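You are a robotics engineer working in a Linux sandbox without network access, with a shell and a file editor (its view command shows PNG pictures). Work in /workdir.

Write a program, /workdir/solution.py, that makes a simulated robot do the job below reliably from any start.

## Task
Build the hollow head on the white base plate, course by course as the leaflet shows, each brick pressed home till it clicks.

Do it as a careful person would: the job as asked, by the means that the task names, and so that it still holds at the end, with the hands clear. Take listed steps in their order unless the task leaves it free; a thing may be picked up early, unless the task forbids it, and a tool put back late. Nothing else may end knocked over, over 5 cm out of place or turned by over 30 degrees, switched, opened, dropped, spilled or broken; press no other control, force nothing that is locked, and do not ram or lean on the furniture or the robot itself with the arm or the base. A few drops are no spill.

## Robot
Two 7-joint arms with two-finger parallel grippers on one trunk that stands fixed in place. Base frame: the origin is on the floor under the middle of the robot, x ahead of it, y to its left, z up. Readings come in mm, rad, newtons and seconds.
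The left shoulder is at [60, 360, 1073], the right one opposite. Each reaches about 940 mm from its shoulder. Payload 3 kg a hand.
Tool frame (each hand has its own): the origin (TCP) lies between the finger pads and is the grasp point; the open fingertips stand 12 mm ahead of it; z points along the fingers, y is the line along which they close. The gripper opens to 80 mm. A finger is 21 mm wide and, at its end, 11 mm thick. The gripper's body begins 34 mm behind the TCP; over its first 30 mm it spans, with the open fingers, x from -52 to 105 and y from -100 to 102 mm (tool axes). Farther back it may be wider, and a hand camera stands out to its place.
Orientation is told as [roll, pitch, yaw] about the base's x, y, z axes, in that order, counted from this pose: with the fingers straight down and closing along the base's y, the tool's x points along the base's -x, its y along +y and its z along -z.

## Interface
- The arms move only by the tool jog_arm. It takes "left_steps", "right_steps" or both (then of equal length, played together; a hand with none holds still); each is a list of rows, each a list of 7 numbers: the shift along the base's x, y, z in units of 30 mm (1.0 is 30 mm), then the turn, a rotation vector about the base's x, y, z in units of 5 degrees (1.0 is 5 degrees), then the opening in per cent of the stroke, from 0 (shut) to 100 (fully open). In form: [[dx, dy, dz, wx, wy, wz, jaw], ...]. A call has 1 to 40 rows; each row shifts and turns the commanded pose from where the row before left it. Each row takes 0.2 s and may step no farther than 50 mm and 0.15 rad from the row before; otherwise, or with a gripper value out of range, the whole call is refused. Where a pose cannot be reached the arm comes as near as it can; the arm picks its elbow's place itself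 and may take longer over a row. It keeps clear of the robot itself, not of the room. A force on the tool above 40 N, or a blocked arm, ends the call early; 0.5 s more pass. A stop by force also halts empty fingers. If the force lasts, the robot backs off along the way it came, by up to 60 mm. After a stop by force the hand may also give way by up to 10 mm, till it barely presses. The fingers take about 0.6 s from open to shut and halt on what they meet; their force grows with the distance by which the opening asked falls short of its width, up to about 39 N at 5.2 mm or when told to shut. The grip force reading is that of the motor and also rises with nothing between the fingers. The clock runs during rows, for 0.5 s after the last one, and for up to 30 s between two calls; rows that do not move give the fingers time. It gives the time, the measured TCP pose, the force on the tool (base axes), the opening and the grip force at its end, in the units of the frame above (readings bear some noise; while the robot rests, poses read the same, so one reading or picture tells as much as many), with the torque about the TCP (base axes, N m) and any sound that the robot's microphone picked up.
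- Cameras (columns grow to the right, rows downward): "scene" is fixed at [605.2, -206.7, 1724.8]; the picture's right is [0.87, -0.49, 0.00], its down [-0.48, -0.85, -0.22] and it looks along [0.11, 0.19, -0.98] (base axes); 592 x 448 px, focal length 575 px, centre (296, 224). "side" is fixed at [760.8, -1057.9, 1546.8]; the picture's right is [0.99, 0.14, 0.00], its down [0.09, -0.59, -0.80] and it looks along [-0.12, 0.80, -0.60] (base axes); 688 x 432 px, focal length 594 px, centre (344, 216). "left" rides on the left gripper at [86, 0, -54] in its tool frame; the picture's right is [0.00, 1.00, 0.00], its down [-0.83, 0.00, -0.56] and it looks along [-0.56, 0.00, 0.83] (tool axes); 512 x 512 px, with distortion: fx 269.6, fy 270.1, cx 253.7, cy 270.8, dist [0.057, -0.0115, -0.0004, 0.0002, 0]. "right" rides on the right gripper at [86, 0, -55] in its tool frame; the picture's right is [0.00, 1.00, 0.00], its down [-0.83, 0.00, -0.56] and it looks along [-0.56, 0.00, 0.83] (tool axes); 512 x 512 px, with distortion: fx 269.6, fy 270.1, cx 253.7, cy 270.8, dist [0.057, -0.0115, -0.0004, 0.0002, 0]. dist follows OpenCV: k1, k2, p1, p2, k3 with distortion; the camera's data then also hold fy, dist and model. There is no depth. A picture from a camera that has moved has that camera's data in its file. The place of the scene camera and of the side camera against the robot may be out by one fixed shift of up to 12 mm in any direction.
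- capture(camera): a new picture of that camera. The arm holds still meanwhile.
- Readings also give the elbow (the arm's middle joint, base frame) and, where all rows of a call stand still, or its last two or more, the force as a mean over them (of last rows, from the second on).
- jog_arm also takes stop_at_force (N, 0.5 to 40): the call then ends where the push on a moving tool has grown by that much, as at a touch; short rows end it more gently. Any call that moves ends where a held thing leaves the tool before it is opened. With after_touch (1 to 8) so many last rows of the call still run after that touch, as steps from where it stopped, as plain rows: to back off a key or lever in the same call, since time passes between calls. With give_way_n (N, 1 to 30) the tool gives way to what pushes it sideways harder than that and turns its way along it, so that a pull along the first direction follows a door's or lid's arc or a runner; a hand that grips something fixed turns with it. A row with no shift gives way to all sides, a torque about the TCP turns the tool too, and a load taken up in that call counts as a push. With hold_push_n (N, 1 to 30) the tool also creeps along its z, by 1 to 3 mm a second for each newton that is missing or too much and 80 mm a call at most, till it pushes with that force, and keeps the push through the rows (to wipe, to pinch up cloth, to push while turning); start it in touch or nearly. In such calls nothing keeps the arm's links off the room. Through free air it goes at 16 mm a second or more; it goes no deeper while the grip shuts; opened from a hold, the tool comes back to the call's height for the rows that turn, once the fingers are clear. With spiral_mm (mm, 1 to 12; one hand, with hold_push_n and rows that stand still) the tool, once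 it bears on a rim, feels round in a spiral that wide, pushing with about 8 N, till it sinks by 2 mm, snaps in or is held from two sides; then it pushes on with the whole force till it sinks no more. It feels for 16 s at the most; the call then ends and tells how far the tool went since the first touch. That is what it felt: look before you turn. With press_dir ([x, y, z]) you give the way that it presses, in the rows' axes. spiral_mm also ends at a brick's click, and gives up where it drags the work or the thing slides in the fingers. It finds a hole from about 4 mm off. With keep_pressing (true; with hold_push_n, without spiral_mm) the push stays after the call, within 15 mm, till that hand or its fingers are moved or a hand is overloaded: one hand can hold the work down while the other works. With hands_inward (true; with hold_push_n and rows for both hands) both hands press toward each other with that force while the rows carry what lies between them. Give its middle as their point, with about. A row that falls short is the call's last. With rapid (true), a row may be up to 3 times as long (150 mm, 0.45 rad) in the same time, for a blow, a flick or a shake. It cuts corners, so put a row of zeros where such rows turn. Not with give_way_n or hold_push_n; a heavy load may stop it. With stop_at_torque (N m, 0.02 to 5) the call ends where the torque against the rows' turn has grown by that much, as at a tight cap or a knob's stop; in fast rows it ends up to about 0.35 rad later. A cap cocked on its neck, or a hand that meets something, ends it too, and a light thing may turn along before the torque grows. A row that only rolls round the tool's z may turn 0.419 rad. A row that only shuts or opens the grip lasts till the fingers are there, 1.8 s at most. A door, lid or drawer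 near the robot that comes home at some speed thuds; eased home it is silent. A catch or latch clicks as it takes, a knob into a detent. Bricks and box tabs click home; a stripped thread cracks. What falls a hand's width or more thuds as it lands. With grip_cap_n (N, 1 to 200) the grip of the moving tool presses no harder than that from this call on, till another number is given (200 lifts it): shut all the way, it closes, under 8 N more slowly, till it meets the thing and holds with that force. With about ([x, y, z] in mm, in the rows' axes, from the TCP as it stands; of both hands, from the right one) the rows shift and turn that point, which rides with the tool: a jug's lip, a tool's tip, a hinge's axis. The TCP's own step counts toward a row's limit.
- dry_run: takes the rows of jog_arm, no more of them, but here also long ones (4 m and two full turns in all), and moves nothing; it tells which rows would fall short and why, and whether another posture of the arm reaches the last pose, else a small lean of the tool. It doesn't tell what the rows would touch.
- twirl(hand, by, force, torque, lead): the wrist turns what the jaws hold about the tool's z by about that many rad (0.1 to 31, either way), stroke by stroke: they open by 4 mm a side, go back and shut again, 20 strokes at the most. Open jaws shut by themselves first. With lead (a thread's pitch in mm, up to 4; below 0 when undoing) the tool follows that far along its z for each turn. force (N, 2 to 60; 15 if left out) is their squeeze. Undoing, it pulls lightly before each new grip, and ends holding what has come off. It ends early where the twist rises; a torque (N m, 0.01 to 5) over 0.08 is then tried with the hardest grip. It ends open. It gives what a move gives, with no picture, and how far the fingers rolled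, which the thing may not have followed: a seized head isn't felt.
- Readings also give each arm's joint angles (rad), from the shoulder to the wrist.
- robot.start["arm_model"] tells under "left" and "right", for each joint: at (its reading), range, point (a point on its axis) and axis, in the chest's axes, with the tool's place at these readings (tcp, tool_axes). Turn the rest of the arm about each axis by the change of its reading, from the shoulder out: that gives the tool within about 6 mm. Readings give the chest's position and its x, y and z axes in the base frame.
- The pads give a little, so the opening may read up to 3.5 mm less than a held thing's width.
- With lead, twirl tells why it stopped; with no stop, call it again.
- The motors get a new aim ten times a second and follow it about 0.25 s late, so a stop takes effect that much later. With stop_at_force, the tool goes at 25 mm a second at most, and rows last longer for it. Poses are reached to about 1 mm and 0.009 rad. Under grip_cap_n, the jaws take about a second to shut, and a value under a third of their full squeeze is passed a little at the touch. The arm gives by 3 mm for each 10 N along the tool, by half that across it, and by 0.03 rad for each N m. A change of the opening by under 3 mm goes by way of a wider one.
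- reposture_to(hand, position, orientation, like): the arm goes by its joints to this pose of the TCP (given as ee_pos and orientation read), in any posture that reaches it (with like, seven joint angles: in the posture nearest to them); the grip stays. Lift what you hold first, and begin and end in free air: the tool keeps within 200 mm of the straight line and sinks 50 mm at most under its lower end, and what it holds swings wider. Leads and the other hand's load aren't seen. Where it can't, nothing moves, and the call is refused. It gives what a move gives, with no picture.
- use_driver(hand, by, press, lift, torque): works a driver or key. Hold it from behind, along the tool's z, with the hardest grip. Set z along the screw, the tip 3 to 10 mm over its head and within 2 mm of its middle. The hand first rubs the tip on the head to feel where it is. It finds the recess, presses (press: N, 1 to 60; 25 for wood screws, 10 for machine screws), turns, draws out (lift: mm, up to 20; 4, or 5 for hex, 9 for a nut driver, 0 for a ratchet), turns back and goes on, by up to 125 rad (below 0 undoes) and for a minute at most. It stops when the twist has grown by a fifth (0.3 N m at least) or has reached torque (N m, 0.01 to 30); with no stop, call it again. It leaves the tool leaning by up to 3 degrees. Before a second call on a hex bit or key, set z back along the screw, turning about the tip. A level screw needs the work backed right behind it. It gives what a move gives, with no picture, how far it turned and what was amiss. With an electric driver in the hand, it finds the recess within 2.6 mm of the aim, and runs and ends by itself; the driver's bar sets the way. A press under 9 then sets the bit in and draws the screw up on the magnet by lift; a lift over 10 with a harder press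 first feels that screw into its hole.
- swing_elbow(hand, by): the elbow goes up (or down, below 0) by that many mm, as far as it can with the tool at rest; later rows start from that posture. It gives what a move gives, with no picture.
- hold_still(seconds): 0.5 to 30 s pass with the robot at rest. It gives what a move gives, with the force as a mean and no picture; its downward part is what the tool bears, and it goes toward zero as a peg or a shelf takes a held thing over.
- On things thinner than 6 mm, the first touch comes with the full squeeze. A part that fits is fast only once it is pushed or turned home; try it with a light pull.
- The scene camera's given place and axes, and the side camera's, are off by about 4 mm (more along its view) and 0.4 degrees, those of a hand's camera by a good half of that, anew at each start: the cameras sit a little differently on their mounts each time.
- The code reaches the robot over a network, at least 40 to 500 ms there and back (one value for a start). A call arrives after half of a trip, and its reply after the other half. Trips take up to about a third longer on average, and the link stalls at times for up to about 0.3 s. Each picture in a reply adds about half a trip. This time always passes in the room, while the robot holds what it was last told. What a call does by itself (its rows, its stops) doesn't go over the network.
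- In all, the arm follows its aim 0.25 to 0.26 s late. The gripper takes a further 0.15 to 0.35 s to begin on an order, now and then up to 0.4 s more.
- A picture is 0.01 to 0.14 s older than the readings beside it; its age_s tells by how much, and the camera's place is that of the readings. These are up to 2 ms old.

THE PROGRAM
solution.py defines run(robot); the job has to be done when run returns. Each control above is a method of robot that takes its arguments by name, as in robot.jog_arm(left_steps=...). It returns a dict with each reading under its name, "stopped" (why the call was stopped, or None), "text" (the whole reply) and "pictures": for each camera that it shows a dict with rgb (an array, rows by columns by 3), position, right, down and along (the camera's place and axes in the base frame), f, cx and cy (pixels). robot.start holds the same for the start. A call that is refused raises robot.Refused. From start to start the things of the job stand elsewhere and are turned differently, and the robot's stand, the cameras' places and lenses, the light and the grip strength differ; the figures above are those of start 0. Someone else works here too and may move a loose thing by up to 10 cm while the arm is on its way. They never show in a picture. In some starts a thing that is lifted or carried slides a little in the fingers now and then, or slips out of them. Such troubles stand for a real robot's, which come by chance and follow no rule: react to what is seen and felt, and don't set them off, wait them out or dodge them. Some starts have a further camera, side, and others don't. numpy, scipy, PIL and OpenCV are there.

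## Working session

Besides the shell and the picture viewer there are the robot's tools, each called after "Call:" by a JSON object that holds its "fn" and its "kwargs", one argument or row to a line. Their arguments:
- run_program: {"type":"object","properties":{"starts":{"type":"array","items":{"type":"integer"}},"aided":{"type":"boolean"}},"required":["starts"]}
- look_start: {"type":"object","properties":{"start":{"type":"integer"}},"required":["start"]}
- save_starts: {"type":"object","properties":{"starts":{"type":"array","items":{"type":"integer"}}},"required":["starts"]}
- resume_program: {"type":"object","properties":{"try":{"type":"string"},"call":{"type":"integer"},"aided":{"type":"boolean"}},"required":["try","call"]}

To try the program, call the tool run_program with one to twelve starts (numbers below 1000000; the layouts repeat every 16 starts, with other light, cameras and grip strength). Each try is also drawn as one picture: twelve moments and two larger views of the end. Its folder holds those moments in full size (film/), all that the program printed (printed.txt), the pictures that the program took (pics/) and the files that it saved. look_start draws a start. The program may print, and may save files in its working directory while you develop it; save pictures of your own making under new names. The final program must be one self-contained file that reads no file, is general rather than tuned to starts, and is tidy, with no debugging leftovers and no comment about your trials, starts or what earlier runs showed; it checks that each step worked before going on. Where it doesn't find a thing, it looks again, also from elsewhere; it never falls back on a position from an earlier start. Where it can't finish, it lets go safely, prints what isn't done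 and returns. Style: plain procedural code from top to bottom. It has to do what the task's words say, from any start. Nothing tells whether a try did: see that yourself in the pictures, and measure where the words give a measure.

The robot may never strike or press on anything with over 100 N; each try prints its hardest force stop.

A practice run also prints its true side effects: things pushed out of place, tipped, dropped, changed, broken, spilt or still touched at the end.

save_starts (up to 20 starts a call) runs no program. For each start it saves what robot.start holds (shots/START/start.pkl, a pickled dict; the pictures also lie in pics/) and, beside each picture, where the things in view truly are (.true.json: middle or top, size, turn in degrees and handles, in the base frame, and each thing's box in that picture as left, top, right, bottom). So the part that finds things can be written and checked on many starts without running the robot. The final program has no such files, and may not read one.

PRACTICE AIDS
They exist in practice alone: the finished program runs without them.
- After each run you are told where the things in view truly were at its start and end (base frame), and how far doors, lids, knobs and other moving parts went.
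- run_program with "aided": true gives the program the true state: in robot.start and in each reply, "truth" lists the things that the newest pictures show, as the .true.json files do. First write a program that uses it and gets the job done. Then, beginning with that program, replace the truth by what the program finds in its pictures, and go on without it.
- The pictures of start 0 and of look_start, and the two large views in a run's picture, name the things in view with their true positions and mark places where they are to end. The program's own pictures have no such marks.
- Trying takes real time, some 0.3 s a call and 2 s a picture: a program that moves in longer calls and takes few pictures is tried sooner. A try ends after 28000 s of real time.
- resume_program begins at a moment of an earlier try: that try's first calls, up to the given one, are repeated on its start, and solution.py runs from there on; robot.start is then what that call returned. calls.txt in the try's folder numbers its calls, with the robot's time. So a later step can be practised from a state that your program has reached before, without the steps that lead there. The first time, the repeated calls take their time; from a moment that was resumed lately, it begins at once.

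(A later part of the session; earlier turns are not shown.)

View /workdir/view/a.png

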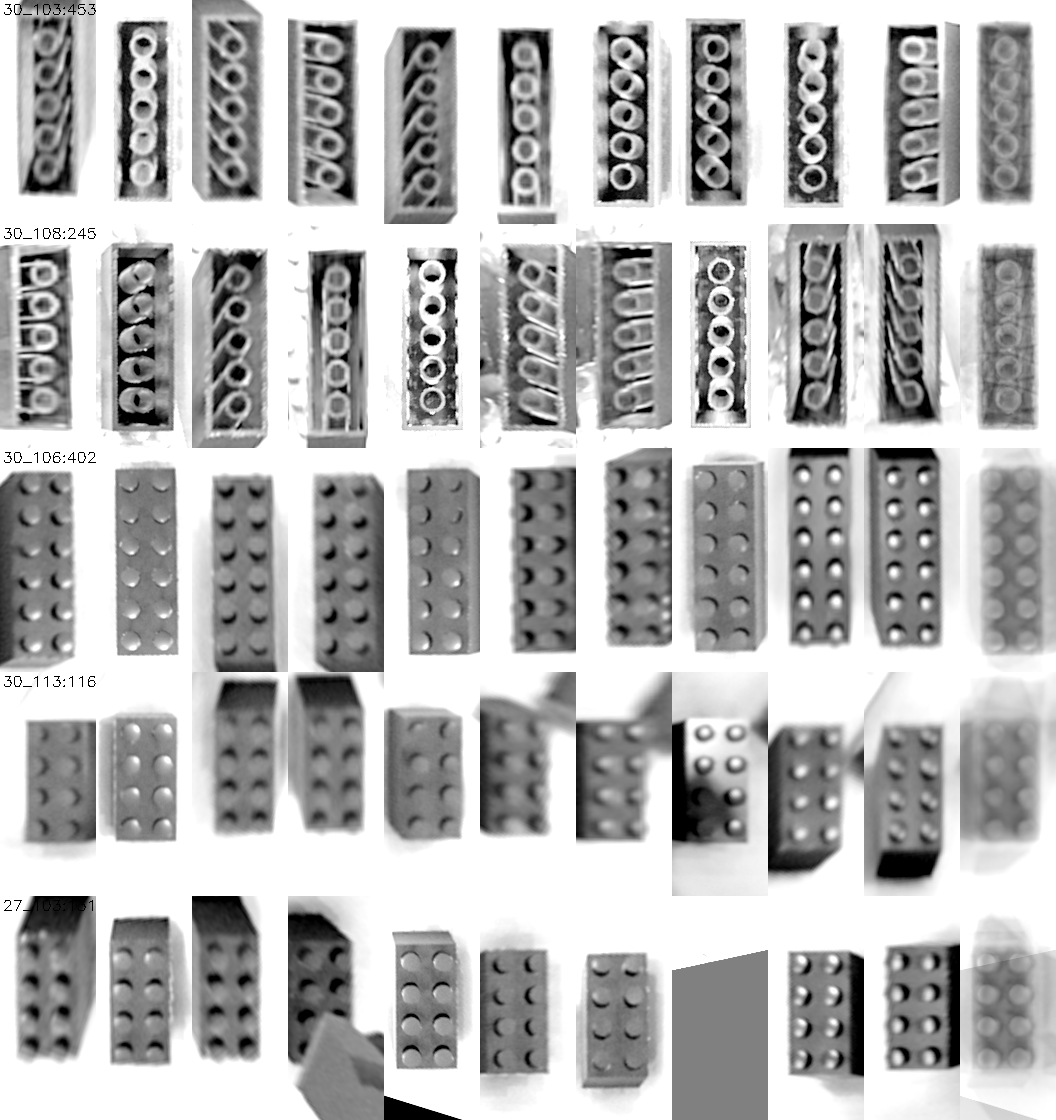

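```bash
cd /workdir/dev; wc -l p*.py; cat mk.py; cat p1_head.py
```

```text
  153 p1_head.py
  367 p2_vision.py
  250 p3_motion.py
  289 p4_find.py
  492 p5_build.py
  100 p9_dev.py
 1651 total
import sys,re
# mk.py final | dev [limit] [state.pkl]
src=''.join(open(f'/workdir/dev/{p}.py').read() for p in('p1_head','p2_vision','p3_motion','p4_find','p5_build'))
if sys.argv[1]=='final':
    src=''.join(l for l in src.splitlines(True) if '#DBG' not in l)
else:
    src+=open('/workdir/dev/p9_dev.py').read()
    src+=f"\n\nLIMIT = {sys.argv[2] if len(sys.argv)>2 else 99}\nRESUME = {open(sys.argv[3],'rb').read().hex() if len(sys.argv)>3 else ''!r}\n"
import os
if sys.argv[1]!='final': src+=f"DROP = {os.environ.get('DROP','None')}\n"+open(os.environ.get('EXTRA','/dev/null')).read()
compile(src,'solution.py','exec')
open('/workdir/solution.py','w').write(src);print(len(src.splitlines()),'lines')
"""Builds the hollow brick head of the leaflet on the white base plate.

The arm nearer to the plate builds. It calibrates its camera on the plate, picks each brick,
measures brick and plate in one picture, sets the brick on its studs and presses till it clicks.
Bricks that it cannot take as they lie are first brought to a free spot by either arm.

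Lengths are in mm and angles in rad. Poses are 4 x 4 matrices, in the base frame unless told
otherwise. A brick's origin is the middle of its underside, the plate's the middle of its top face.
A hand's origin is its TCP, with z back along the fingers, y across them and the camera toward -x.
"""
import contextlib
import itertools
from types import SimpleNamespace

import cv2
import numpy as np
from numpy.linalg import inv, norm
from scipy.ndimage import binary_fill_holes, gaussian_filter1d
from scipy.optimize import least_squares
from scipy.signal import find_peaks
from scipy.spatial.transform import Rotation

PITCH, COURSE, STUD, STUD_RADIUS = 8.0, 9.6, 1.7, 2.4
PLATE_HALF, PLATE_THICK = np.array([55.9, 47.9]), 3.2
LEAFLET_WIDE, LEAFLET_HIGH, LEAFLET_LEAN = 420.0, 297.0, np.radians(60)
HANDS = ("left", "right")
FINGERTIP, STROKE = 12.0, 80.0
WRIST_BACK, WRIST_ASIDE, ARM_LONG, ARM_SHORT = 207.0, 88.0, 714.0, 205.0
BASE_ROOM = 265.0                   # how far a low hand has to keep from the axis of the other arm's base
WRIST_MIDDLE, WRIST_PLAY = {"left": -np.pi / 4, "right": np.pi / 4}, np.radians(150)
CRUISE = 75.0                       # height of the TCP over the table on the way
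LOW_GRIP, HIGH_GRIP = 15.5, 18.6    # heights of the TCP over a held brick's underside
GIVE = 0.55                         # mm by which the arm gives way to each newton from below
GAMMA = 2.8                         # undoes the cameras' tone curve, under which blur shifts an edge
CLOSE_GRAIN, FAR_GRAIN = 0.9, 3.8   # mm a pixel, up to which a brick counts as seen from close by, and at all

# Where the landings of a held brick are aimed, along it and across it from its seat.
SEEK = [(0, 0)] * 8 + [(0.5, 0), (-0.5, 0), (0, 0.4), (0, -0.4), (0, 0), (0, 0)] * 2 + [(0.9, 0), (-0.9, 0)] * 2

# The leaflet's steps: step, colour, length in studs, course, middle in studs from the plate's
# middle (x to the right, y to the back), direction in degrees, and how far from its middle in that
# direction the brick is gripped, so that the fingers miss the bricks beside it.
PLAN = [SimpleNamespace(**dict(zip(("step", "colour", "length", "course", "x", "y", "way", "grip"), row))) for row in (
    (2, "yellow", 4, 0, 0, -3, 0, 0), (2, "black", 4, 0, 0, 3, 0, 0),
    (3, "black", 4, 0, -3, 0, 90, 0), (3, "black", 4, 0, 3, 0, 90, 0),
    (4, "black", 6, 1, -1, -3, 0, 6), (4, "black", 6, 1, 1, 3, 0, -6),
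    (5, "black", 6, 1, -3, 1, 90, -8), (5, "black", 6, 1, 3, -1, 90, 8),
    (6, "black", 4, 2, 0, 3, 0, 0), (6, "black", 4, 2, -3, 0, 90, 0), (6, "black", 4, 2, 3, 0, 90, 0),
    (7, "yellow", 2, 2, -2, -3, 90, -4), (7, "yellow", 2, 2, 2, -3, 90, -4), (7, "black", 2, 2, 0, -3, 0, 0),
    (8, "black", 4, 3, 0, -3, 0, 0), (8, "black", 4, 3, 0, 3, 0, 0),
    (9, "yellow", 3, 3, -3.5, 0, 0, 0), (9, "yellow", 3, 3, 3.5, 0, 0, 0))]


class Trouble(Exception):
    """A step went wrong in a way that the program cannot mend."""


# ---------------------------------------------------------------- geometry

def pose(position=(0, 0, 0), turn=(0, 0, 0)):
    matrix = np.eye(4)
    matrix[:3, :3] = cv2.Rodrigues(np.array(turn, float))[0]
    matrix[:3, 3] = position
    return matrix


def level(x, y, z, yaw=0.0):
    return pose((x, y, z), (0, 0, yaw))


def raised(matrix, by):
    return pose((0, 0, by)) @ matrix


def twist(six):
    return pose(six[:3], six[3:6])


def turn_of(matrix):
    return Rotation.from_matrix(matrix[:3, :3]).as_rotvec()


def yaw_of(matrix):
    return np.arctan2(-matrix[0, 1], matrix[1, 1])


def apart(first, second):
    return norm(first[:2, 3] - second[:2, 3])


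def wrapped(angle, period=2 * np.pi):
    return (angle + period / 2) % period - period / 2


def put(matrix, points):
    return np.asarray(points, float) @ matrix[:3, :3].T + matrix[:3, 3]


def box(low, high):
    return np.array(list(itertools.product(*zip(low, high))), float)


def grid(*axes):
    return np.stack(np.meshgrid(*axes, indexing="ij"), -1).reshape(-1, len(axes)).astype(float)


def brick_half(length):
    return np.array([length * PITCH / 2 - 0.1, PITCH - 0.1])


def brick_corners(length):
    """Corners of the convex hull of a brick with its studs."""
    half = brick_half(length)
    return np.vstack([box((*-half, 0), (*half, COURSE)), box((*-half + 2.2, COURSE), (*half - 2.2, COURSE + STUD))])


def brick_points(length):
    """Points some millimetres apart all through a brick."""
    x, y = brick_half(length)
    return grid(np.linspace(-x, x, 2 * length + 1), np.linspace(-y, y, 4), np.linspace(0, COURSE + STUD, 3))


def seat_of(part):
    """Where a part of the plan belongs, in the plate's frame."""
    return level(part.x * PITCH, part.y * PITCH, part.course * COURSE, np.radians(part.way))


def built_solids(parts, plate):
    return [put(plate @ seat_of(part), brick_corners(part.length)) for part in parts]


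def plate_solid(plate):
    return put(plate, box((*-PLATE_HALF, -PLATE_THICK), (*PLATE_HALF, STUD)))


def leaflet_solid(leaflet):
    back, up = LEAFLET_HIGH * np.cos(LEAFLET_LEAN), LEAFLET_HIGH * np.sin(LEAFLET_LEAN)
    section = [*np.linspace((-6, 0), (back - 6, up + 6), 8), (2 * back, 0)]
    return put(leaflet, [(x, y, z) for x in np.linspace(-1, 1, 15) * (LEAFLET_WIDE / 2 + 6) for y, z in section])


def finger_solids(opening):
    solids = []
    for side in (-1, 1):
        solids.append(box((-9, side * opening / 2, 1 - FINGERTIP), (9, side * (opening / 2 + 13), 6)))
        solids.append(box((-11, side * (opening / 2 + 3), 4), (11, side * (opening / 2 + 28), 40)))
    return solids


HAND_BODY = np.vstack([grid(np.linspace(-36, 52, 8), np.linspace(-102, 102, 17), (34, 110)),
                       grid(np.linspace(-105, -48, 6), np.linspace(-28, 28, 5), (34, 110))])
```

```bash
cd /workdir/dev; cat p3_motion.py
```

```text
# ---------------------------------------------------------------- room for the hands

def box_gaps(points, place, half, high):
    """Distances of points from a box that reaches from far below a pose up to a height over it; below 0 inside it."""
    local = put(inv(place), points)
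    beyond = np.c_[abs(local[:, :2]) - half, local[:, 2] - high]
    return norm(beyond.clip(0), axis=1) + np.minimum(beyond.max(1), 0)


def blocks(job, but=None):
    """Pose, half sizes and height of the plate, of the model's bricks and of the loose ones."""
    bricks = [(brick.pose, brick.length) for brick in job.loose if brick is not but]
    bricks += [(job.plate @ seat_of(part), part.length) for part in job.built]
    return [(job.plate, PLATE_HALF, STUD)] + [(place, brick_half(length), COURSE + STUD) for place, length in bricks]


def thing_gaps(job, points, but=None):
    return np.min([box_gaps(points, *block) for block in blocks(job, but)], 0)


def solid_gaps(job, points, but=None):
    """Distances of points from the table and the things on it."""
    return np.minimum(thing_gaps(job, points, but), points[:, 2] - job.table)


def height_map(job, spot):
    """A function that gives the height of the table and the things on it under points near a spot."""
    low, cells = spot[:2, 3] - 250, np.arange(500)
    spots = grid(cells, cells, [0]) + (*low, job.table)
    heights = spots[:, 2].copy()
    for place, half, high in blocks(job):
        inside = box_gaps(spots, place, half, high) < 0
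        heights[inside] = np.maximum(heights[inside], place[2, 3] + high)
    heights = heights.reshape(500, 500).T.astype(np.float32)
    return lambda points: sample(heights, points[..., :2] - low, cv2.INTER_NEAREST)


def leaflet_gap(job, points):
    if job.leaflet is None:
        return np.inf
    x, y, z = put(inv(job.leaflet), points).T
    sin, cos = np.sin(LEAFLET_LEAN), np.cos(LEAFLET_LEAN)
    return np.max([abs(x) - LEAFLET_WIDE / 2, z * cos - y * sin, z - LEAFLET_HIGH * sin, y - LEAFLET_HIGH], 0).min()


def other_hand(hand):
    return HANDS[1 - HANDS.index(hand)]


def bearing(job, hand, place):
    """The direction from the shoulder to a place."""
    x, y = place[:2, 3] - job.shoulder[hand][:2]
    return np.arctan2(y, x)


def wrist_turn(job, hand, place):
    """How far the last joint is from the middle of its range."""
    return wrapped(yaw_of(place) - bearing(job, hand, place) - WRIST_MIDDLE[hand])


def leeway(job, hand, place):
    """How far a hand's pose is from the arm's limits, the other arm and the leaflet; below 0 where it won't do."""
    shoulder = job.shoulder[hand]
    inward = put(inv(place), shoulder)[:2]
    wrist = put(place, (*inward * WRIST_ASIDE / norm(inward), WRIST_BACK))
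    stretch = norm(wrist - shoulder)
    arm = np.vstack([put(place, grid([0], [0], (130, WRIST_BACK))), np.linspace(wrist, shoulder, 8)])
    base_room = BASE_ROOM + 0.2 * max(place[2, 3] - job.table - CRUISE, 0)
    return min(ARM_LONG - stretch, stretch - ARM_SHORT, 100 * (WRIST_PLAY - abs(wrist_turn(job, hand, place))),
               apart(place, pose(job.shoulder[other_hand(hand)])) - base_room,
               leaflet_gap(job, put(place, HAND_BODY)) - 10, leaflet_gap(job, arm) - 80)


def seat_leeway(job, hand, plate):
    """The least leeway of a hand over the seats that are still empty, with the plate at this pose."""
    return min(max(min(leeway(job, hand, plate @ seat_of(part) @ level(0, 0, height, turn))
                       for height in (LOW_GRIP, CRUISE - part.course * COURSE)) for turn in (0, np.pi))
               for part in PLAN[len(job.built):])


def finger_room(job, place, opening, but):
    """How near a hand comes to the table and to the things on it, on its way down to a pose."""
    xs, inner = np.linspace(-10.5, 10.5, 5), opening / 2
    tip = grid(xs, inner + np.array([0, 5.5, 11]), (-FINGERTIP, -4, 4))
    shank = grid(xs, inner + np.array([11, 19, 27]), (8, 18, 28))
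    points = put(place, np.vstack([tip, shank, tip * (1, -1, 1), shank * (1, -1, 1), HAND_BODY]))
    return solid_gaps(job, points, but).min()


# ---------------------------------------------------------------- moving

def tool(job, hand):
    """A hand's measured pose."""
    return pose(job.reading[hand + "_ee_pos"], Rotation.from_euler("xyz", job.reading[hand + "_orientation"]).as_rotvec())


def force(job, hand):
    return np.array(job.reading.get(hand + "_mean force", job.reading[hand + "_ft_force"]))


def stepped(place, step):
    return pose(place[:3, 3] + step[:3], turn_of(pose(turn=step[3:]) @ place))


def jog(job, hand, steps, rests=0, **options):
    """Plays steps of shift and turn, then rests for some rows; tells whether nothing stopped them."""
    jaw = 100 * job.opening[hand] / STROKE
    for step in steps:
        job.aim[hand] = stepped(job.aim[hand], step)
    rows = [[*step[:3] / 30, *np.degrees(step[3:]) / 5, jaw] for step in list(steps) + [np.zeros(6)] * rests]
    for first in range(0, len(rows), 40):
        job.reading = job.robot.jog_arm(**{hand + "_steps": np.array(rows[first:first + 40]).tolist()}, **options)
        job.clicks += "click" in str(job.reading.get("heard"))
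        if job.reading["stopped"] or job.reading.get("heard"): print("   !", job.reading["stopped"], job.reading.get("heard"))  #DBG
        if job.reading["stopped"] or "out of reach" in job.reading["text"]:
            if not job.reading["stopped"]: print("   ! reach", re.findall("out of reach.*", job.reading["text"])[0][:200])  #DBG
            job.aim[hand] = tool(job, hand)
            return not job.reading["stopped"]
    return True


def step_between(start, goal):
    return np.r_[goal[:3, 3] - start[:3, 3], turn_of(goal @ inv(start))]


def way_between(job, hand, start, goal, stride=40.0):
    """Poses on the straight way to a goal, turned the way round that the wrist allows."""
    ends = np.array([np.r_[place[:3, 3], bearing(job, hand, place) + WRIST_MIDDLE[hand] + wrist_turn(job, hand, place),
                           turn_of(level(0, 0, 0, -yaw_of(place)) @ place)] for place in (start, goal)])
    change = ends[1] - ends[0]
    count = int(max(norm(change[:3]) / stride, norm(change[3:]) / 0.135)) + 1
    return [level(*state[:4]) @ pose(turn=state[4:]) for state in np.linspace(*ends, count + 1)[1:]]


def follow(job, hand, poses, rests=0, **options):
    """Moves through poses; tells whether the hand arrived.

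    Steps count from the commanded pose, which the hand may have missed by some millimetres.
    """
    steps = [step_between(*pair) for pair in zip([job.aim[hand]] + poses, poses)]
    free = jog(job, hand, steps, rests, **options)
    left = step_between(tool(job, hand), poses[-1])
    if free: LEFT.append(left)  #DBG
    if free and (norm(left[:3]) > 4 or norm(left[3:]) > 0.03): print("   short", left)  #DBG
    if norm(left[:3]) > 10 or norm(left[3:]) > 0.08:
        job.aim[hand] = tool(job, hand)
        return False
    return free


def lift(job, hand):
    """Goes straight up till the hand is clear of the model."""
    here = tool(job, hand)
    follow(job, hand, way_between(job, hand, here, raised(here, max(job.table + CRUISE - here[2, 3], 0)), 20))


def feel_to(job, hand, goal):
    """Goes slowly to a goal and stops at a touch; tells whether it arrived."""
    return follow(job, hand, way_between(job, hand, tool(job, hand), goal, 5), stop_at_force=6)


def travel(job, hand, goal):
    """Goes to a goal over the model and round the leaflet, and comes to rest; tells whether it arrived.

    The reckoning of the commanded pose drifts, so it is drawn toward the measured pose at each arrival.
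    """
    here = tool(job, hand)
    start, end = (raised(place, max(job.table + CRUISE - place[2, 3], 0)) for place in (here, goal))
    needed = min(0, leeway(job, hand, start), leeway(job, hand, end)) - 2
    away = -job.leaflet[:3, 1] if job.leaflet is not None else np.zeros(3)
    for back, up, inward in sorted(itertools.product((0, 70, 150), (0, 110, 230), (0, 100)), key=sum):
        corners = [start]
        for place in (start, end) if back + up + inward else ():
            outward = level(0, 0, 0, bearing(job, hand, place))[:3, 0]
            height = max(job.table + CRUISE + up - place[2, 3], 0)
            corners.append(pose(back * away - inward * outward + (0, 0, height)) @ place)
        corners.append(end)
        legs = [way_between(job, hand, *pair) for pair in zip(corners, corners[1:])]
        if all(leeway(job, hand, place) > needed for leg in legs for place in leg):
            if len(legs) > 1: print("   detour", back, up, inward)  #DBG
            if start[2, 3] - here[2, 3] > 3:
                legs.insert(0, way_between(job, hand, here, start, 20))
            if end[2, 3] - goal[2, 3] > 3:
                legs.append(way_between(job, hand, end, goal, 20))
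            arrived = follow(job, hand, [place for leg in legs for place in leg + leg[-1:]], 1)
            job.aim[hand] = stepped(job.aim[hand], 0.35 * step_between(job.aim[hand], tool(job, hand)))
            return arrived
    print("   no way", goal[:3, 3], needed)  #DBG
    return False


def settle(job, hand, goal, within):
    """Nudges the hand till it stands on a goal, which the arm alone reaches to about a millimetre."""
    for count in range(14):
        left = step_between(tool(job, hand), goal)
        if norm(left[:2]) < within + 0.02 * count and abs(left[2]) < 0.6 and norm(left[3:]) < 0.007:
            break
        if not jog(job, hand, [0.7 * left], 1):
            break
    print("   settled", count, left[:3], left[3:] * 1e3)  #DBG


def set_jaws(job, hand, opening):
    job.opening[hand] = opening
    jog(job, hand, [], 3)
    return job.reading[hand + "_opening"]


def park(job, hand):
    """Takes an arm up beside its shoulder, out of the other's way and out of the scene camera's view."""
    for swing in np.array([0.45, 0.8, 1.2]) * (1 if hand == "left" else -1):
        goal = pose(job.shoulder[hand] + (310 * np.cos(swing), 310 * np.sin(swing), 40))
        if job.plate is None or apart(goal, job.plate) > 330:
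            break
    for _ in range(4):
        if norm(step_between(tool(job, hand), goal)[:3]) < 25:
            return
        if travel(job, hand, goal) and job.reading[hand + "_elbow"][2] < job.shoulder[hand][2] + 262:
            print("   elbow", job.reading[hand + "_elbow"], job.reading[hand + "_joint angles"])  #DBG
            job.reading = job.robot.swing_elbow(hand=hand, by=300)
            print("   elbow", job.reading[hand + "_elbow"], job.reading[hand + "_joint angles"], step_between(tool(job, hand), job.aim[hand]), job.reading["text"][-200:])  #DBG
    raise Trouble(f"the {hand} arm could not be moved out of the way")


def press(job, hand, most):
    """Pushes down by steps till a click or till this force, and eases off again; tells whether it clicked.

    An arm under load creeps away from its shoulder and tips, so the steps lean against that.
    """
    clicks, start = job.clicks, tool(job, hand)
    outward = level(0, 0, 0, bearing(job, hand, start))[:2, 0]
    gone = np.zeros(6)
    first = felt = force(job, hand)
    while job.clicks == clicks and felt[2] < most - 1.2 and gone[2] > -28:
        depth = min(4.0, 0.8 * GIVE * (most - felt[2]))
        lean = -depth * outward * (0.3 if felt[2] > 1.2 else 0.15)
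        step = np.r_[lean + 0.15 * felt[:2], -depth, step_between(tool(job, hand), start)[3:]]
        free = jog(job, hand, [step / 2] * 2, 3)
        gone, felt = gone + step, force(job, hand)
        print("    press", gone[:3], put(inv(job.goal), tool(job, hand)[:3, 3]), step_between(job.goal, tool(job, hand))[3:] * 1e3, felt)  #DBG
        if not free:
            return job.clicks > clicks
    back = gone * (start[2, 3] - tool(job, hand)[2, 3] + gone[2] - GIVE * first[2]) / min(gone[2], -1)
    jog(job, hand, [-back / 3] * 3, 3)
    if force(job, hand)[2] > 1.5:
        jog(job, hand, [np.array([0, 0, GIVE * force(job, hand)[2], 0, 0, 0])], 2)
    print("    eased", put(inv(job.goal), tool(job, hand)[:3, 3]), force(job, hand))  #DBG
    return job.clicks > clicks
```

```bash
cd /workdir/dev; cat p4_find.py
```

```text
# ---------------------------------------------------------------- finding things

def look(job, camera):
    view = make_view(job.robot.capture(camera=camera)["pictures"][camera])
    if camera in HANDS:
        place = tool(job, camera)
        view.fingers = [put(place, solid) for solid in finger_solids(job.reading[camera + "_opening"])]
        if camera == job.hand and job.mount is not None:
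            view.camera, view.lens, view.doubt = place @ job.mount, job.lens, 0.0
    else:
        view.camera = pose(job.shifts.get(camera, (0, 0, 0))) @ view.camera
    return view


def overview(job):
    """The fixed cameras' pictures, with both arms out of their way."""
    for hand in HANDS:
        park(job, hand)
    return {camera: look(job, camera) for camera in ("scene", "side") if camera in job.robot.start["pictures"]}


def standing_solids(job):
    return [plate_solid(job.plate), leaflet_solid(job.leaflet)] + built_solids(job.built, job.plate)


def same_kind(first, second):
    return (first.colour, first.length) == (second.colour, second.length)


def note_bricks(job, view):
    """Brings the list of loose bricks up to date with a picture, and with it the known part of the table."""
    seen = [brick for brick in search_bricks(view, job.table, standing_solids(job)) if apart(brick.pose, job.plate) < 600]
    for old in list(job.loose):
        again = [brick for brick in seen
                 if brick.colour == old.colour and apart(brick.pose, old.pose) < 10 + 4 * max(old.grain, brick.grain)]
        grain = grain_at(view, old.pose)
        if again and grain > max(0.6 * old.grain, CLOSE_GRAIN):
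            seen = [brick for brick in seen if brick is not again[0]]
        elif again or (grain < CLOSE_GRAIN and bare_share(view, put(old.pose, brick_points(old.length))) > 0.9):
            job.loose = [brick for brick in job.loose if brick is not old]
    job.loose += seen
    places = np.vstack([plate_solid(job.plate)[:, :2], *job.ground, *(brick.pose[:2, 3] for brick in seen)])
    job.ground = cv2.convexHull(places.astype(np.float32))[:, 0]


def note_room(job, views):
    """Finds the leaflet in the fixed cameras' pictures, once the plate has shown how far each of them is out."""
    for camera, view in views.items():
        plate = search_plate(view, [job.plate[2, 3]])
        if plate is not None and apart(plate, job.plate) < 35:
            job.shifts[camera] = job.plate[:3, 3] - plate[:3, 3]
            view.camera = pose(job.shifts[camera]) @ view.camera
    job.leaflet = search_leaflet(list(views.values()), job.plate)
    if job.leaflet is None:
        raise Trouble("the leaflet was not found")
    print("leaflet", job.leaflet[:3, 3], np.degrees(yaw_of(job.leaflet)).round(1), job.shifts)  #DBG


def set_plate(job, plate):
    """Takes a new pose of the plate, which looks the same half a turn round."""
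    if job.plate is not None and abs(wrapped(yaw_of(plate) - yaw_of(job.plate))) > np.pi / 2:
        plate = plate @ level(0, 0, 0, np.pi)
    job.plate, job.table = plate, plate[2, 3] - PLATE_THICK


def view_pose(job, ahead, height, yaw, tilt=0.0, aside=0.0):
    """A pose of the builder from which its camera sees the plate."""
    return level(*job.plate[:3, 3], yaw) @ pose(turn=(0, tilt, 0)) @ pose((ahead, aside, height))


def search_from(job, height, heights):
    """Looks for the plate with the builder's camera from well above where it was; gives the picture or None."""
    for turn, aside in ((0, 0), (0, 70), (0, -70), (1.2, 0), (-1.2, 0)):
        place = view_pose(job, 10, height, bearing(job, job.hand, job.plate) + turn, aside=aside)
        if leeway(job, job.hand, place) > 0 and reach_with(job, job.hand, place):
            view = look(job, job.hand)
            plate = search_plate(view, heights)
            print("search plate", None if plate is None else (plate[:3, 3], np.degrees(yaw_of(plate))))  #DBG
            if plate is not None:
                set_plate(job, plate)
                return view
    return None


def adjust_camera(job, shots, mount, lens):
    """Fits the camera's place on the hand, its lens and the plate's pose to all pictures of the plate so far."""
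    slack = np.r_[[3] * 3, [0.008] * 3, 0.015, 3, 3, [30] * 3, 0.3, 0.3, 0.3]

    def unpack(change):
        return (mount @ twist(change[:6]), lens + np.r_[lens[:2] * change[6], change[7:9], np.zeros(5)],
                job.plate @ level(*change[9:13]))

    def misfit(change):
        new_mount, new_lens, plate = unpack(change)
        gaps = [((lens_map(new_lens, put(inv(place @ new_mount) @ plate, edges.points)) - edges.pixels)
                 * edges.across).sum(1) + np.where(edges.studs, *change[13:]) for place, edges in shots]
        return np.concatenate(gaps + [2 * change / slack])

    fit = least_squares(misfit, np.zeros(len(slack)), x_scale=slack)
    job.mount, job.lens, plate = unpack(fit.x)
    set_plate(job, plate)
    print("  adjust", fit.x[:3], fit.x[3:6] * 1e3, fit.x[6] * 100, fit.x[7:9], fit.x[13:], plate[:3, 3], np.degrees(yaw_of(plate)).round(2), fit.fun.std().round(3))  #DBG
    return fit.fun.std()


def calibrate(job):
    """Looks at the plate from several sides with the builder's camera; tells whether the pictures agree."""
    job.mount = None
    view = search_from(job, 150, job.plate[2, 3] + np.arange(-30, 31, 5))
    if view is None:
        return False
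    mount, lens = inv(tool(job, job.hand)) @ view.camera, view.lens
    shots, facing = [], bearing(job, job.hand, job.plate)
    for ahead, height, turn, tilt in ((30, 110, 0, 0), (20, 80, 0, -20), (50, 72, -40, 0), (0, 35, -80, 0), (20, 80, -80, 20),
                                      (20, 80, 0, 20), (0, 35, 20, 0), (50, 72, 80, 0), (20, 80, 80, -20)):
        place = view_pose(job, ahead, height, facing + np.radians(turn), np.radians(tilt))
        if leeway(job, job.hand, place) < 0 or not travel(job, job.hand, place):
            continue
        view = look(job, job.hand)
        edges = fit_plate(view, job.plate, np.array([5, 5, 5, 0.02, 0.02, 0.1]), solids=[leaflet_solid(job.leaflet)])
        if edges is None:
            continue
        shots.append((tool(job, job.hand), edges))
        if adjust_camera(job, shots, mount, lens) > 0.8:
            return False
    return len(shots) >= 4


def survey(job):
    """Finds the plate, the leaflet and the bricks, chooses the builder and calibrates its camera."""
    for _ in range(3):
        job.shifts = {}
        views = overview(job)
        for view in itertools.chain(views.values(), (look(job, hand) for hand in HANDS)):
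            plate = search_plate(view, job.shoulder["left"][2] - np.arange(180, 480, 25))
            if plate is not None:
                break
        else:
            continue
        set_plate(job, plate)
        job.hand = max(HANDS, key=lambda hand: min(seat_leeway(job, hand, plate), 60)
                       - norm(plate[:2, 3] - job.shoulder[hand][:2]) / 100)
        if search_from(job, 310, plate[2, 3] + np.arange(-60, 61, 10)) is None:
            continue
        note_room(job, views)
        if calibrate(job):
            job.shifts = {}
            views = overview(job)
            note_room(job, views)
            if job.plate[:3, 1] @ job.leaflet[:3, 1] < 0:
                job.plate = job.plate @ level(0, 0, 0, np.pi)
            for view in views.values():
                note_bricks(job, view)
            return
    raise Trouble("the base plate was not found")


def listed(job, part):
    """The loose bricks of a part's kind, those near the plate first."""
    return sorted((brick for brick in job.loose if same_kind(brick, part)), key=lambda brick: apart(brick.pose, job.plate))


def inspect(job, brick, hand, above):
    """Looks at a listed brick from above it, from more sides if need be; gives it as it really lies, or None.

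    Where shadows spoil its outline in all pictures, a rougher match with the listed kind will do.
    """
    job.loose, views = [other for other in job.loose if other is not brick], []
    for turn, ahead in ((0, 0), (1, 0), (-1, 0), (0.5, -30), (-0.5, -30), (0, 25), (0, -45)):
        place = brick.pose @ level(0, 0, 0, turn) @ inv(brick.pose) @ above @ pose((ahead, 0, 0))
        if not views or (len(views) < 4 and leeway(job, hand, place) > 0 and travel(job, hand, place)):
            views.append(look(job, hand))
            note_bricks(job, views[-1])
            for other in job.loose:
                if other.grain < CLOSE_GRAIN and apart(other.pose, brick.pose) < 20:
                    print("  seen", other.colour, other.length, other.pose[:2, 3], np.degrees(yaw_of(other.pose)).round(1), round(other.misfit, 2))  #DBG
                    return other
            print("   not there")  #DBG
    rough = [other for view in views for other in search_bricks(view, job.table, standing_solids(job), 2.0)
             if same_kind(other, brick) and apart(other.pose, brick.pose) < 20]
    print("   rough", [(other.pose[:2, 3], np.degrees(yaw_of(other.pose)).round(1), round(other.misfit, 2)) for other in rough])  #DBG
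    return min(rough, key=lambda other: other.misfit, default=None)


def note_stray(job, kind, place, doubt):
    """Notes that a brick of some kind may lie anyhow, within so far from a place."""
    job.loose = [brick for brick in job.loose if brick is not kind]
    job.strays.append(SimpleNamespace(colour=kind.colour, length=kind.length, grain=CLOSE_GRAIN, doubt=doubt,
                                      pose=level(*place[:2, 3], job.table)))


def look_round(job, spot):
    """Pictures of a spot from all round, low and steep ones, by the builder as far as it can."""
    views = []
    for hand, aheads in itertools.product(by_preference(job), ((-50, 50, -50), (30, 90, 30), (90, -50, 90))):
        job.opening[hand] = STROKE
        for count, turn in enumerate(WRIST_MIDDLE[hand] + np.linspace(-2.4, 2.4, 10)):
            place = level(*spot[:3, 3], bearing(job, hand, spot) + turn) @ pose((aheads[count % 3], 0, CRUISE + 5))
            eye = place @ pose((-86, 0, 0))
            if (len(views) < (10 if hand == job.hand else 5) and all(apart(eye, view.camera) > 40 for view in views)
                    and leeway(job, hand, place) > 0 and reach_with(job, hand, place)):
                views.append(look(job, hand))
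                if hand == job.hand and apart(spot, job.plate) < 140:
                    refit_plate(job, views[-1])
                note_bricks(job, views[-1])
    return views


def locate(job, stray):
    """The pose of a stray brick, or None."""
    known = list(job.loose)
    views = look_round(job, stray.pose)
    job.loose = [brick for brick in job.loose if apart(brick.pose, stray.pose) > stray.doubt
                 or any(apart(brick.pose, old.pose) < 12 for old in known)]
    solids = list(zip(job.built, built_solids(job.built, job.plate)))
    solids += [(brick, put(brick.pose, brick_corners(brick.length))) for brick in job.loose]
    alike = [solid for brick, solid in solids if brick.colour == stray.colour] + [leaflet_solid(job.leaflet)]
    unlike = [solid for brick, solid in solids if brick.colour != stray.colour]
    signs = [stray_signs(view, stray.colour, job.plate, alike, unlike) for view in views]
    STRAY(job, stray, views)  #DBG
    return fit_stray(views, signs, stray, height_map(job, stray.pose)) if views else None


def search(job, part):
    """Looks for a brick with the fixed cameras, then with the hands' at others of its colour and round the plate."""
    job.barred = []
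    for view in overview(job).values():
        note_bricks(job, view)
    alike = sorted((brick for brick in job.loose if brick.colour == part.colour), key=lambda brick: -brick.grain)
    front = level(*job.plate[:3, 3], yaw_of(job.leaflet))
    spots = [(brick.pose, 100) for brick in alike]
    spots += [(front @ pose((x, y, 0)), 150)
              for x, y in ((0, 0), (-170, 0), (-320, 0), (-240, 140), (0, 130), (240, 140), (320, 0), (170, 0))]
    for spot, height in spots:
        if listed(job, part):
            return
        for back, hand in itertools.product((0, 70, 140), by_preference(job)):
            place = level(*spot[:3, 3], bearing(job, hand, spot)) @ pose((-back, 0, height))
            if leeway(job, hand, place) > 0 and reach_with(job, hand, place):
                note_bricks(job, look(job, hand))
                break
    if not listed(job, part):
        note_stray(job, part, job.plate, 110)
        for brick in job.missing:
            if brick.colour == part.colour:
                note_stray(job, part, brick.pose, 20)
        job.missing = [brick for brick in job.missing if brick.colour != part.colour]


def by_preference(job):
    return sorted(HANDS, key=lambda hand: hand != job.hand)


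def unfold(job, hand):
    """Stretches an arm out high over the table, and takes it by its joints into its plain posture, elbow on top."""
    side = 1 if hand == "left" else -1
    way = float(bearing(job, hand, job.plate) + 0.35 * side)
    place = level(*job.shoulder[hand], way) @ pose((600, 0, 40))
    print("   unfold", job.reading[hand + "_joint angles"], tool(job, hand)[:3, 3])  #DBG
    travel(job, hand, place)
    if tool(job, hand)[2, 3] > job.table + LEAFLET_HIGH + 30:
        print("    via", job.reading[hand + "_joint angles"], tool(job, hand)[:3, 3])  #DBG
        with contextlib.suppress(job.robot.Refused):
            job.reading = job.robot.reposture_to(hand=hand, position=place[:3, 3].tolist(), orientation=[0, 0, way],
                                                 like=[-side * way, 0.15, 0, 1.75, 0, 1.25, 0])
        job.aim[hand] = tool(job, hand)
        print("    now", job.reading[hand + "_joint angles"], tool(job, hand)[:3, 3])  #DBG


def reach_with(job, hand, goal):
    """Travels with one hand, once the other is out of the way; tells whether it arrived.

    Only in its plain posture does an arm get past the other's base. A goal that it misses even so is barred.
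    """
    park(job, other_hand(hand))
    _, lean, swing, *_ = job.reading[hand + "_joint angles"]
    if apart(goal, pose(job.shoulder[other_hand(hand)])) < 420 and (lean < 0.1 or abs(swing) > 2):
        unfold(job, hand)
    for attempt in range(2):
        if attempt:
            unfold(job, hand)
        if travel(job, hand, goal):
            return True
        if job.reading["stopped"]:
            return False
    job.barred.append((hand, goal))
    return False
```

```bash
cd /workdir/dev; sed -n 1,260p p5_build.py
```

```text
# ---------------------------------------------------------------- taking bricks

def build_grips(job, part, along, height):
    """The grips, with the fingers straight down and across the brick, from which a part can be set."""
    return [SimpleNamespace(hand=job.hand, width=2 * PITCH, least=13, spare=6, flip=0,
                            pose=level(0, 0, 0, turn) @ pose((along, 0, height)))
            for turn in np.arange(0, 6, np.pi / 2 if part.length == 2 else np.pi)]


def carry_grips(job, brick):
    """All grips that will do to carry a brick elsewhere, the surest first.

    For a toppled brick those come first from which a flip of the wrist sets it upright.
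    """
    points, grips = put(brick.pose, brick_points(brick.length)), []
    leans = [(tilt, 0) for tilt in (0, 12, -12, 22, 30, 37)]
    leans += [(-12, 49), (0, 37), (37, -49), (25, -37)] if brick.pose[2, 2] < 0.8 else []
    for across in np.vstack([brick.pose[:3, :3].T, -brick.pose[:3, :3].T]):
        if abs(across[2]) > 0.6:
            continue
        frame = level(*points.mean(0)[:2], 0, np.arctan2(-across[0], across[1]))
        x, y, z = put(inv(frame), points).T
        for hand, (tilt, flip), skew, out, side, depth in itertools.product(
                HANDS, leans, (0, 18, -18), (0, 8, x.max() - 5, x.max() + 1), (1, -1), (8.3, 5.5)):
            lean, askew = np.radians((tilt, skew))
            place = (frame @ level(side * out, 0, z[abs(x - side * out) < 7].max() - depth, askew)
                     @ pose((0, 0, FINGERTIP * np.cos(lean) + 10.5 * abs(np.sin(lean))), (0, lean, 0)))
            upright = (pose(turn=np.radians(flip) * place[:3, 1]) @ brick.pose)[2, 2]
            cost = (abs(tilt) + abs(flip) + 2 * abs(skew) + 28 * (out / x.max()) ** 2 - 8 * depth + y.max() / 2
                    + 20 * (hand != job.hand) - 300 * min(upright, 0.65))
            grips.append((cost, SimpleNamespace(hand=hand, width=2 * y.max() + 22 * abs(np.sin(askew)), least=7, spare=0,
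                                                flip=np.radians(flip), pose=inv(brick.pose) @ place)))
    return [grip for _, grip in sorted(grips, key=lambda pair: pair[0])]


def choose_grip(job, brick, grips):
    """The first grip for which there is reach and room, with the opening to go down with, or None."""
    for grip in grips:
        place = brick.pose @ grip.pose
        if any(hand == grip.hand and apart(other, place) < 30 and norm(step_between(other, place)[3:]) < 0.8
               for hand, other in job.barred):
            continue
        if min(leeway(job, grip.hand, raised(place, by)) for by in (0, CRUISE - LOW_GRIP)) > grip.spare:
            for play in (18, 12, 7):
                if finger_room(job, place, grip.width + play, brick) > (2.5 if play > 7 else 1):
                    return grip, grip.width + play
    return None


def holds(job, hand):
    return job.opening[hand] == 0 and job.reading[hand + "_opening"] > 6


def footing(place, brick, flip):
    """The level frame on which a brick held from a pose stands when the wrist has flipped, in the hand's frame."""
    flipped = place @ pose(turn=(0, flip, 0))
    lying = flipped @ inv(place) @ brick.pose
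    points = put(lying, brick_points(brick.length))
    lowest = min(points[:, 2].min(), put(flipped, grid((-10.5, 10.5), [0], [-FINGERTIP]))[:, 2].min() - 2)
    return inv(flipped) @ level(*points.mean(0)[:2], lowest, np.arctan2(lying[1, 0], lying[0, 0]))


def grab(job, brick, grips):
    """Grips a brick whose pose is known and takes it off the list; tells whether a hand holds it."""
    choice = choose_grip(job, brick, grips)
    if choice is None:
        return False
    grip, opening = choice
    hand, place = grip.hand, brick.pose @ grip.pose
    job.opening[hand] = opening
    if reach_with(job, hand, raised(place, CRUISE - LOW_GRIP)) and feel_to(job, hand, place):
        settle(job, hand, place, 1.0)
        if grip.least < set_jaws(job, hand, 0) < grip.width + 3:
            job.loose, job.barred = [other for other in job.loose if other is not brick], []
            job.load = SimpleNamespace(hand=hand, brick=brick, pose=footing(tool(job, hand), brick, grip.flip), source=place)
            print("  gripped", hand, opening, job.reading[hand + "_opening"], job.reading[hand + "_grip_force"], job.load.pose[:3, 3], grip.flip)  #DBG
            return True
        print("  missed", job.reading[hand + "_opening"])  #DBG
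        set_jaws(job, hand, opening)
    else:
        job.barred.append((hand, place))
    lift(job, hand)
    note_stray(job, brick, brick.pose, 30)
    return False


def pick(job, brick, grips):
    """Looks at a listed brick from close by and grips it; tells whether a hand holds it."""
    grips = sorted(grips, key=lambda grip: grip.spare and abs(wrapped(
        yaw_of(brick.pose @ grip.pose) - bearing(job, grip.hand, brick.pose))))
    grip, opening = choose_grip(job, brick, grips)
    job.opening[grip.hand] = opening
    above = raised(brick.pose @ grip.pose, CRUISE - LOW_GRIP)
    if not reach_with(job, grip.hand, above):
        return False
    seen = inspect(job, brick, grip.hand, above)
    if seen is None and any(apart(brick.pose, other.pose) < 20 for other in job.missing):
        note_stray(job, brick, brick.pose, 20)
    elif seen is None:
        job.missing.append(brick)
    if seen is None or not same_kind(seen, brick):
        return False
    period = np.pi / 2 if seen.length == 2 else np.pi
    seen.pose = level(*seen.pose[:3, 3], yaw_of(brick.pose) + wrapped(yaw_of(seen.pose) - yaw_of(brick.pose), period))
    return grab(job, seen, grips)


def on_table(job, point):
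    """Whether a point lies between the places where the bricks and the plate lay."""
    return cv2.pointPolygonTest(job.ground, tuple(point[:2]), True) > 10


def free_spots(job, near):
    """Places on the table between the bricks and the plate, the roomy and near ones first."""
    low, high = job.ground.min(0), job.ground.max(0)
    spots = grid(np.arange(low[0], high[0], 12), np.arange(low[1], high[1], 12), [job.table])
    spots = spots[[on_table(job, spot) for spot in spots]]
    room = thing_gaps(job, spots)
    costs = norm(spots - near, axis=1) + 12 * (55 - room).clip(0)
    return [spots[index] for index in np.argsort(costs) if room[index] > 30]


def resting_places(job):
    """Poses of the hand from which the held brick can be let go on the table and be taken by the builder."""
    hand, brick, held = job.load.hand, job.load.brick, job.load.pose
    here, opening = tool(job, hand), job.reading[hand + "_opening"] + 12
    facing = yaw_of(here) - yaw_of(inv(held)) - bearing(job, hand, here)
    grips = [build_grips(job, brick, along, LOW_GRIP) for along in (-8, 0, 8)]
    for spot, turn in itertools.product(free_spots(job, (here @ held)[:3, 3]), (0, 0.7, -0.7, 1.4, -1.4)):
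        laid = SimpleNamespace(pose=level(*spot, bearing(job, hand, pose(spot)) + facing + turn))
        place, over = laid.pose @ inv(held), level(*spot + (0, 0, LOW_GRIP), bearing(job, job.hand, laid.pose))
        if (all(leeway(job, hand, raised(place, by)) > 5 and leeway(job, job.hand, raised(over, by)) > 20
                for by in (0, CRUISE - LOW_GRIP))
                and finger_room(job, place, opening, None) > 1 and all(choose_grip(job, laid, some) for some in grips)):
            yield place
    yield job.load.source


def held_solid(job):
    return put(tool(job, job.load.hand) @ job.load.pose, brick_corners(job.load.brick.length))


def put_down(job):
    """Lays the held brick on bare wood where the builder can take it, and goes elsewhere if something is in the way."""
    hand, brick, blocked = job.load.hand, job.load.brick, []
    opening = max(job.reading[hand + "_opening"] + 12, 26)
    for place in resting_places(job) if holds(job, hand) else ():
        last = place is job.load.source or len(blocked) > 7
        if any(apart(place, other) < 40 for other in blocked) and not last:
            continue
        print("  put down at", place[:3, 3])  #DBG
        if reach_with(job, hand, raised(place, CRUISE - LOW_GRIP)) and holds(job, hand):
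            patch = put(place @ job.load.pose, grid(np.arange(-26, 27, 4), np.arange(-22, 23, 4), [0]))
            if last or len(blocked) > 4 or bare_share(look(job, hand), patch, [held_solid(job)]) > 0.96:
                feel_to(job, hand, raised(place, 1))
        if last or tool(job, hand)[2, 3] - place[2, 3] < 7 or not holds(job, hand):
            break
        blocked.append(place)
    if holds(job, hand):
        rest = tool(job, hand) @ job.load.pose
        brick.pose = level(*rest[:2, 3], job.table, yaw_of(rest))
        job.loose.append(brick)
    else:
        print("  lost it", tool(job, hand)[:3, 3])  #DBG
        note_stray(job, brick, tool(job, hand), 90)
    set_jaws(job, hand, opening)
    job.load = None
    lift(job, hand)


def rescue(job, stray):
    """Looks for a brick that has fallen or that lies awkwardly, and lays it on a free spot."""
    stray.pose = locate(job, stray)
    if stray.pose is not None and grab(job, stray, carry_grips(job, stray)):
        put_down(job)


def take(job, part, along, height):
    """Gets a brick for a part into the builder's fingers, by way of a free spot if need be."""
    grips, searches = build_grips(job, part, along, height), 0
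    for _ in range(20):
        bricks = listed(job, part)
        ready = next((brick for brick in bricks if choose_grip(job, brick, grips)), None)
        if job.strays:
            rescue(job, job.strays.pop())
        elif ready:
            if pick(job, ready, grips):
                return
        elif bricks:
            other_grips = carry_grips(job, bricks[0])
            if choose_grip(job, bricks[0], other_grips) is None:
                print("  no grip for", bricks[0].pose[:2, 3])  #DBG
                job.loose = [other for other in job.loose if other is not bricks[0]]
            elif pick(job, bricks[0], other_grips):
                put_down(job)
        elif searches < 3:
            print("  sweep")  #DBG
            search(job, part)
            searches += 1
        else:
            break
    raise Trouble(f"no {part.colour} 2 x {part.length} brick could be taken")


# ---------------------------------------------------------------- setting bricks

def neighbour_sides(job, part):
    """For each brick of its course that a part touches, the direction away from it in the plate's frame."""
    def half(other):
        return abs(seat_of(other)[:2, :2]) @ brick_half(other.length)

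    sides = []
    for other in job.built:
        offset = (seat_of(part) - seat_of(other))[:2, 3]
        gaps = abs(offset) - half(part) - half(other)
        if other.course == part.course and gaps.max() < 1:
            sides.append(np.sign(offset) * (gaps > 0))
    return sides


def refit_plate(job, view):
    """Brings the plate's pose up to date with a picture of the builder's; gives the pose as seen, or None."""
    solids = [leaflet_solid(job.leaflet)] + ([held_solid(job)] if job.load else [])
    for widest in (14, 6):
        edges = fit_plate(view, job.plate, np.array([5, 5, 1, 0.01, 0.01, 0.05]), job.built, solids, widest)
        if edges is not None:
            job.plate = level(*edges.pose[:2, 3], job.plate[2, 3], yaw_of(edges.pose))
            return edges.pose
    return None


def sight(job, part, attempt):
    """Finds the plate anew and measures the held brick; tells whether it still lies as it was gripped.

    Where it seems to have shifted, two pictures with different things behind it have to agree.
    """
    hand, shifts = job.hand, []
    for ahead, aside in np.roll(((50, 0), (30, 35), (30, -35), (0, 0), (60, 30), (10, -20)), -attempt, 0):
        yaw = yaw_of(job.plate @ seat_of(part) @ inv(job.load.pose))
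        place = view_pose(job, ahead, CRUISE - PLATE_THICK, yaw, aside=aside)
        there = holds(job, hand) and leeway(job, hand, place) > 0 and reach_with(job, hand, place)
        if not there or not holds(job, hand):
            continue
        view = look(job, hand)
        if refit_plate(job, view) is None:
            find_plate_again(job)
            continue
        shift = near_end(view, tool(job, hand) @ job.load.pose, part.length)
        print("  plate", job.plate[:2, 3], np.degrees(yaw_of(job.plate)).round(2), "end", shift)  #DBG
        if abs(shift) < 1 or any(abs(shift - other) < 0.3 for other in shifts):
            job.load.pose = job.load.pose @ pose((shift + job.bias[0], 0, 0))
            return abs(shift) < 2 and leeway(job, hand, job.plate @ seat_of(part) @ inv(job.load.pose)) > -4
        shifts.append(shift)
        if len(shifts) == 3:
            break
    return False


def seat_offset(job, part):
    """The held brick's shift and turn from its seat, as a new picture shows them, or None."""
```

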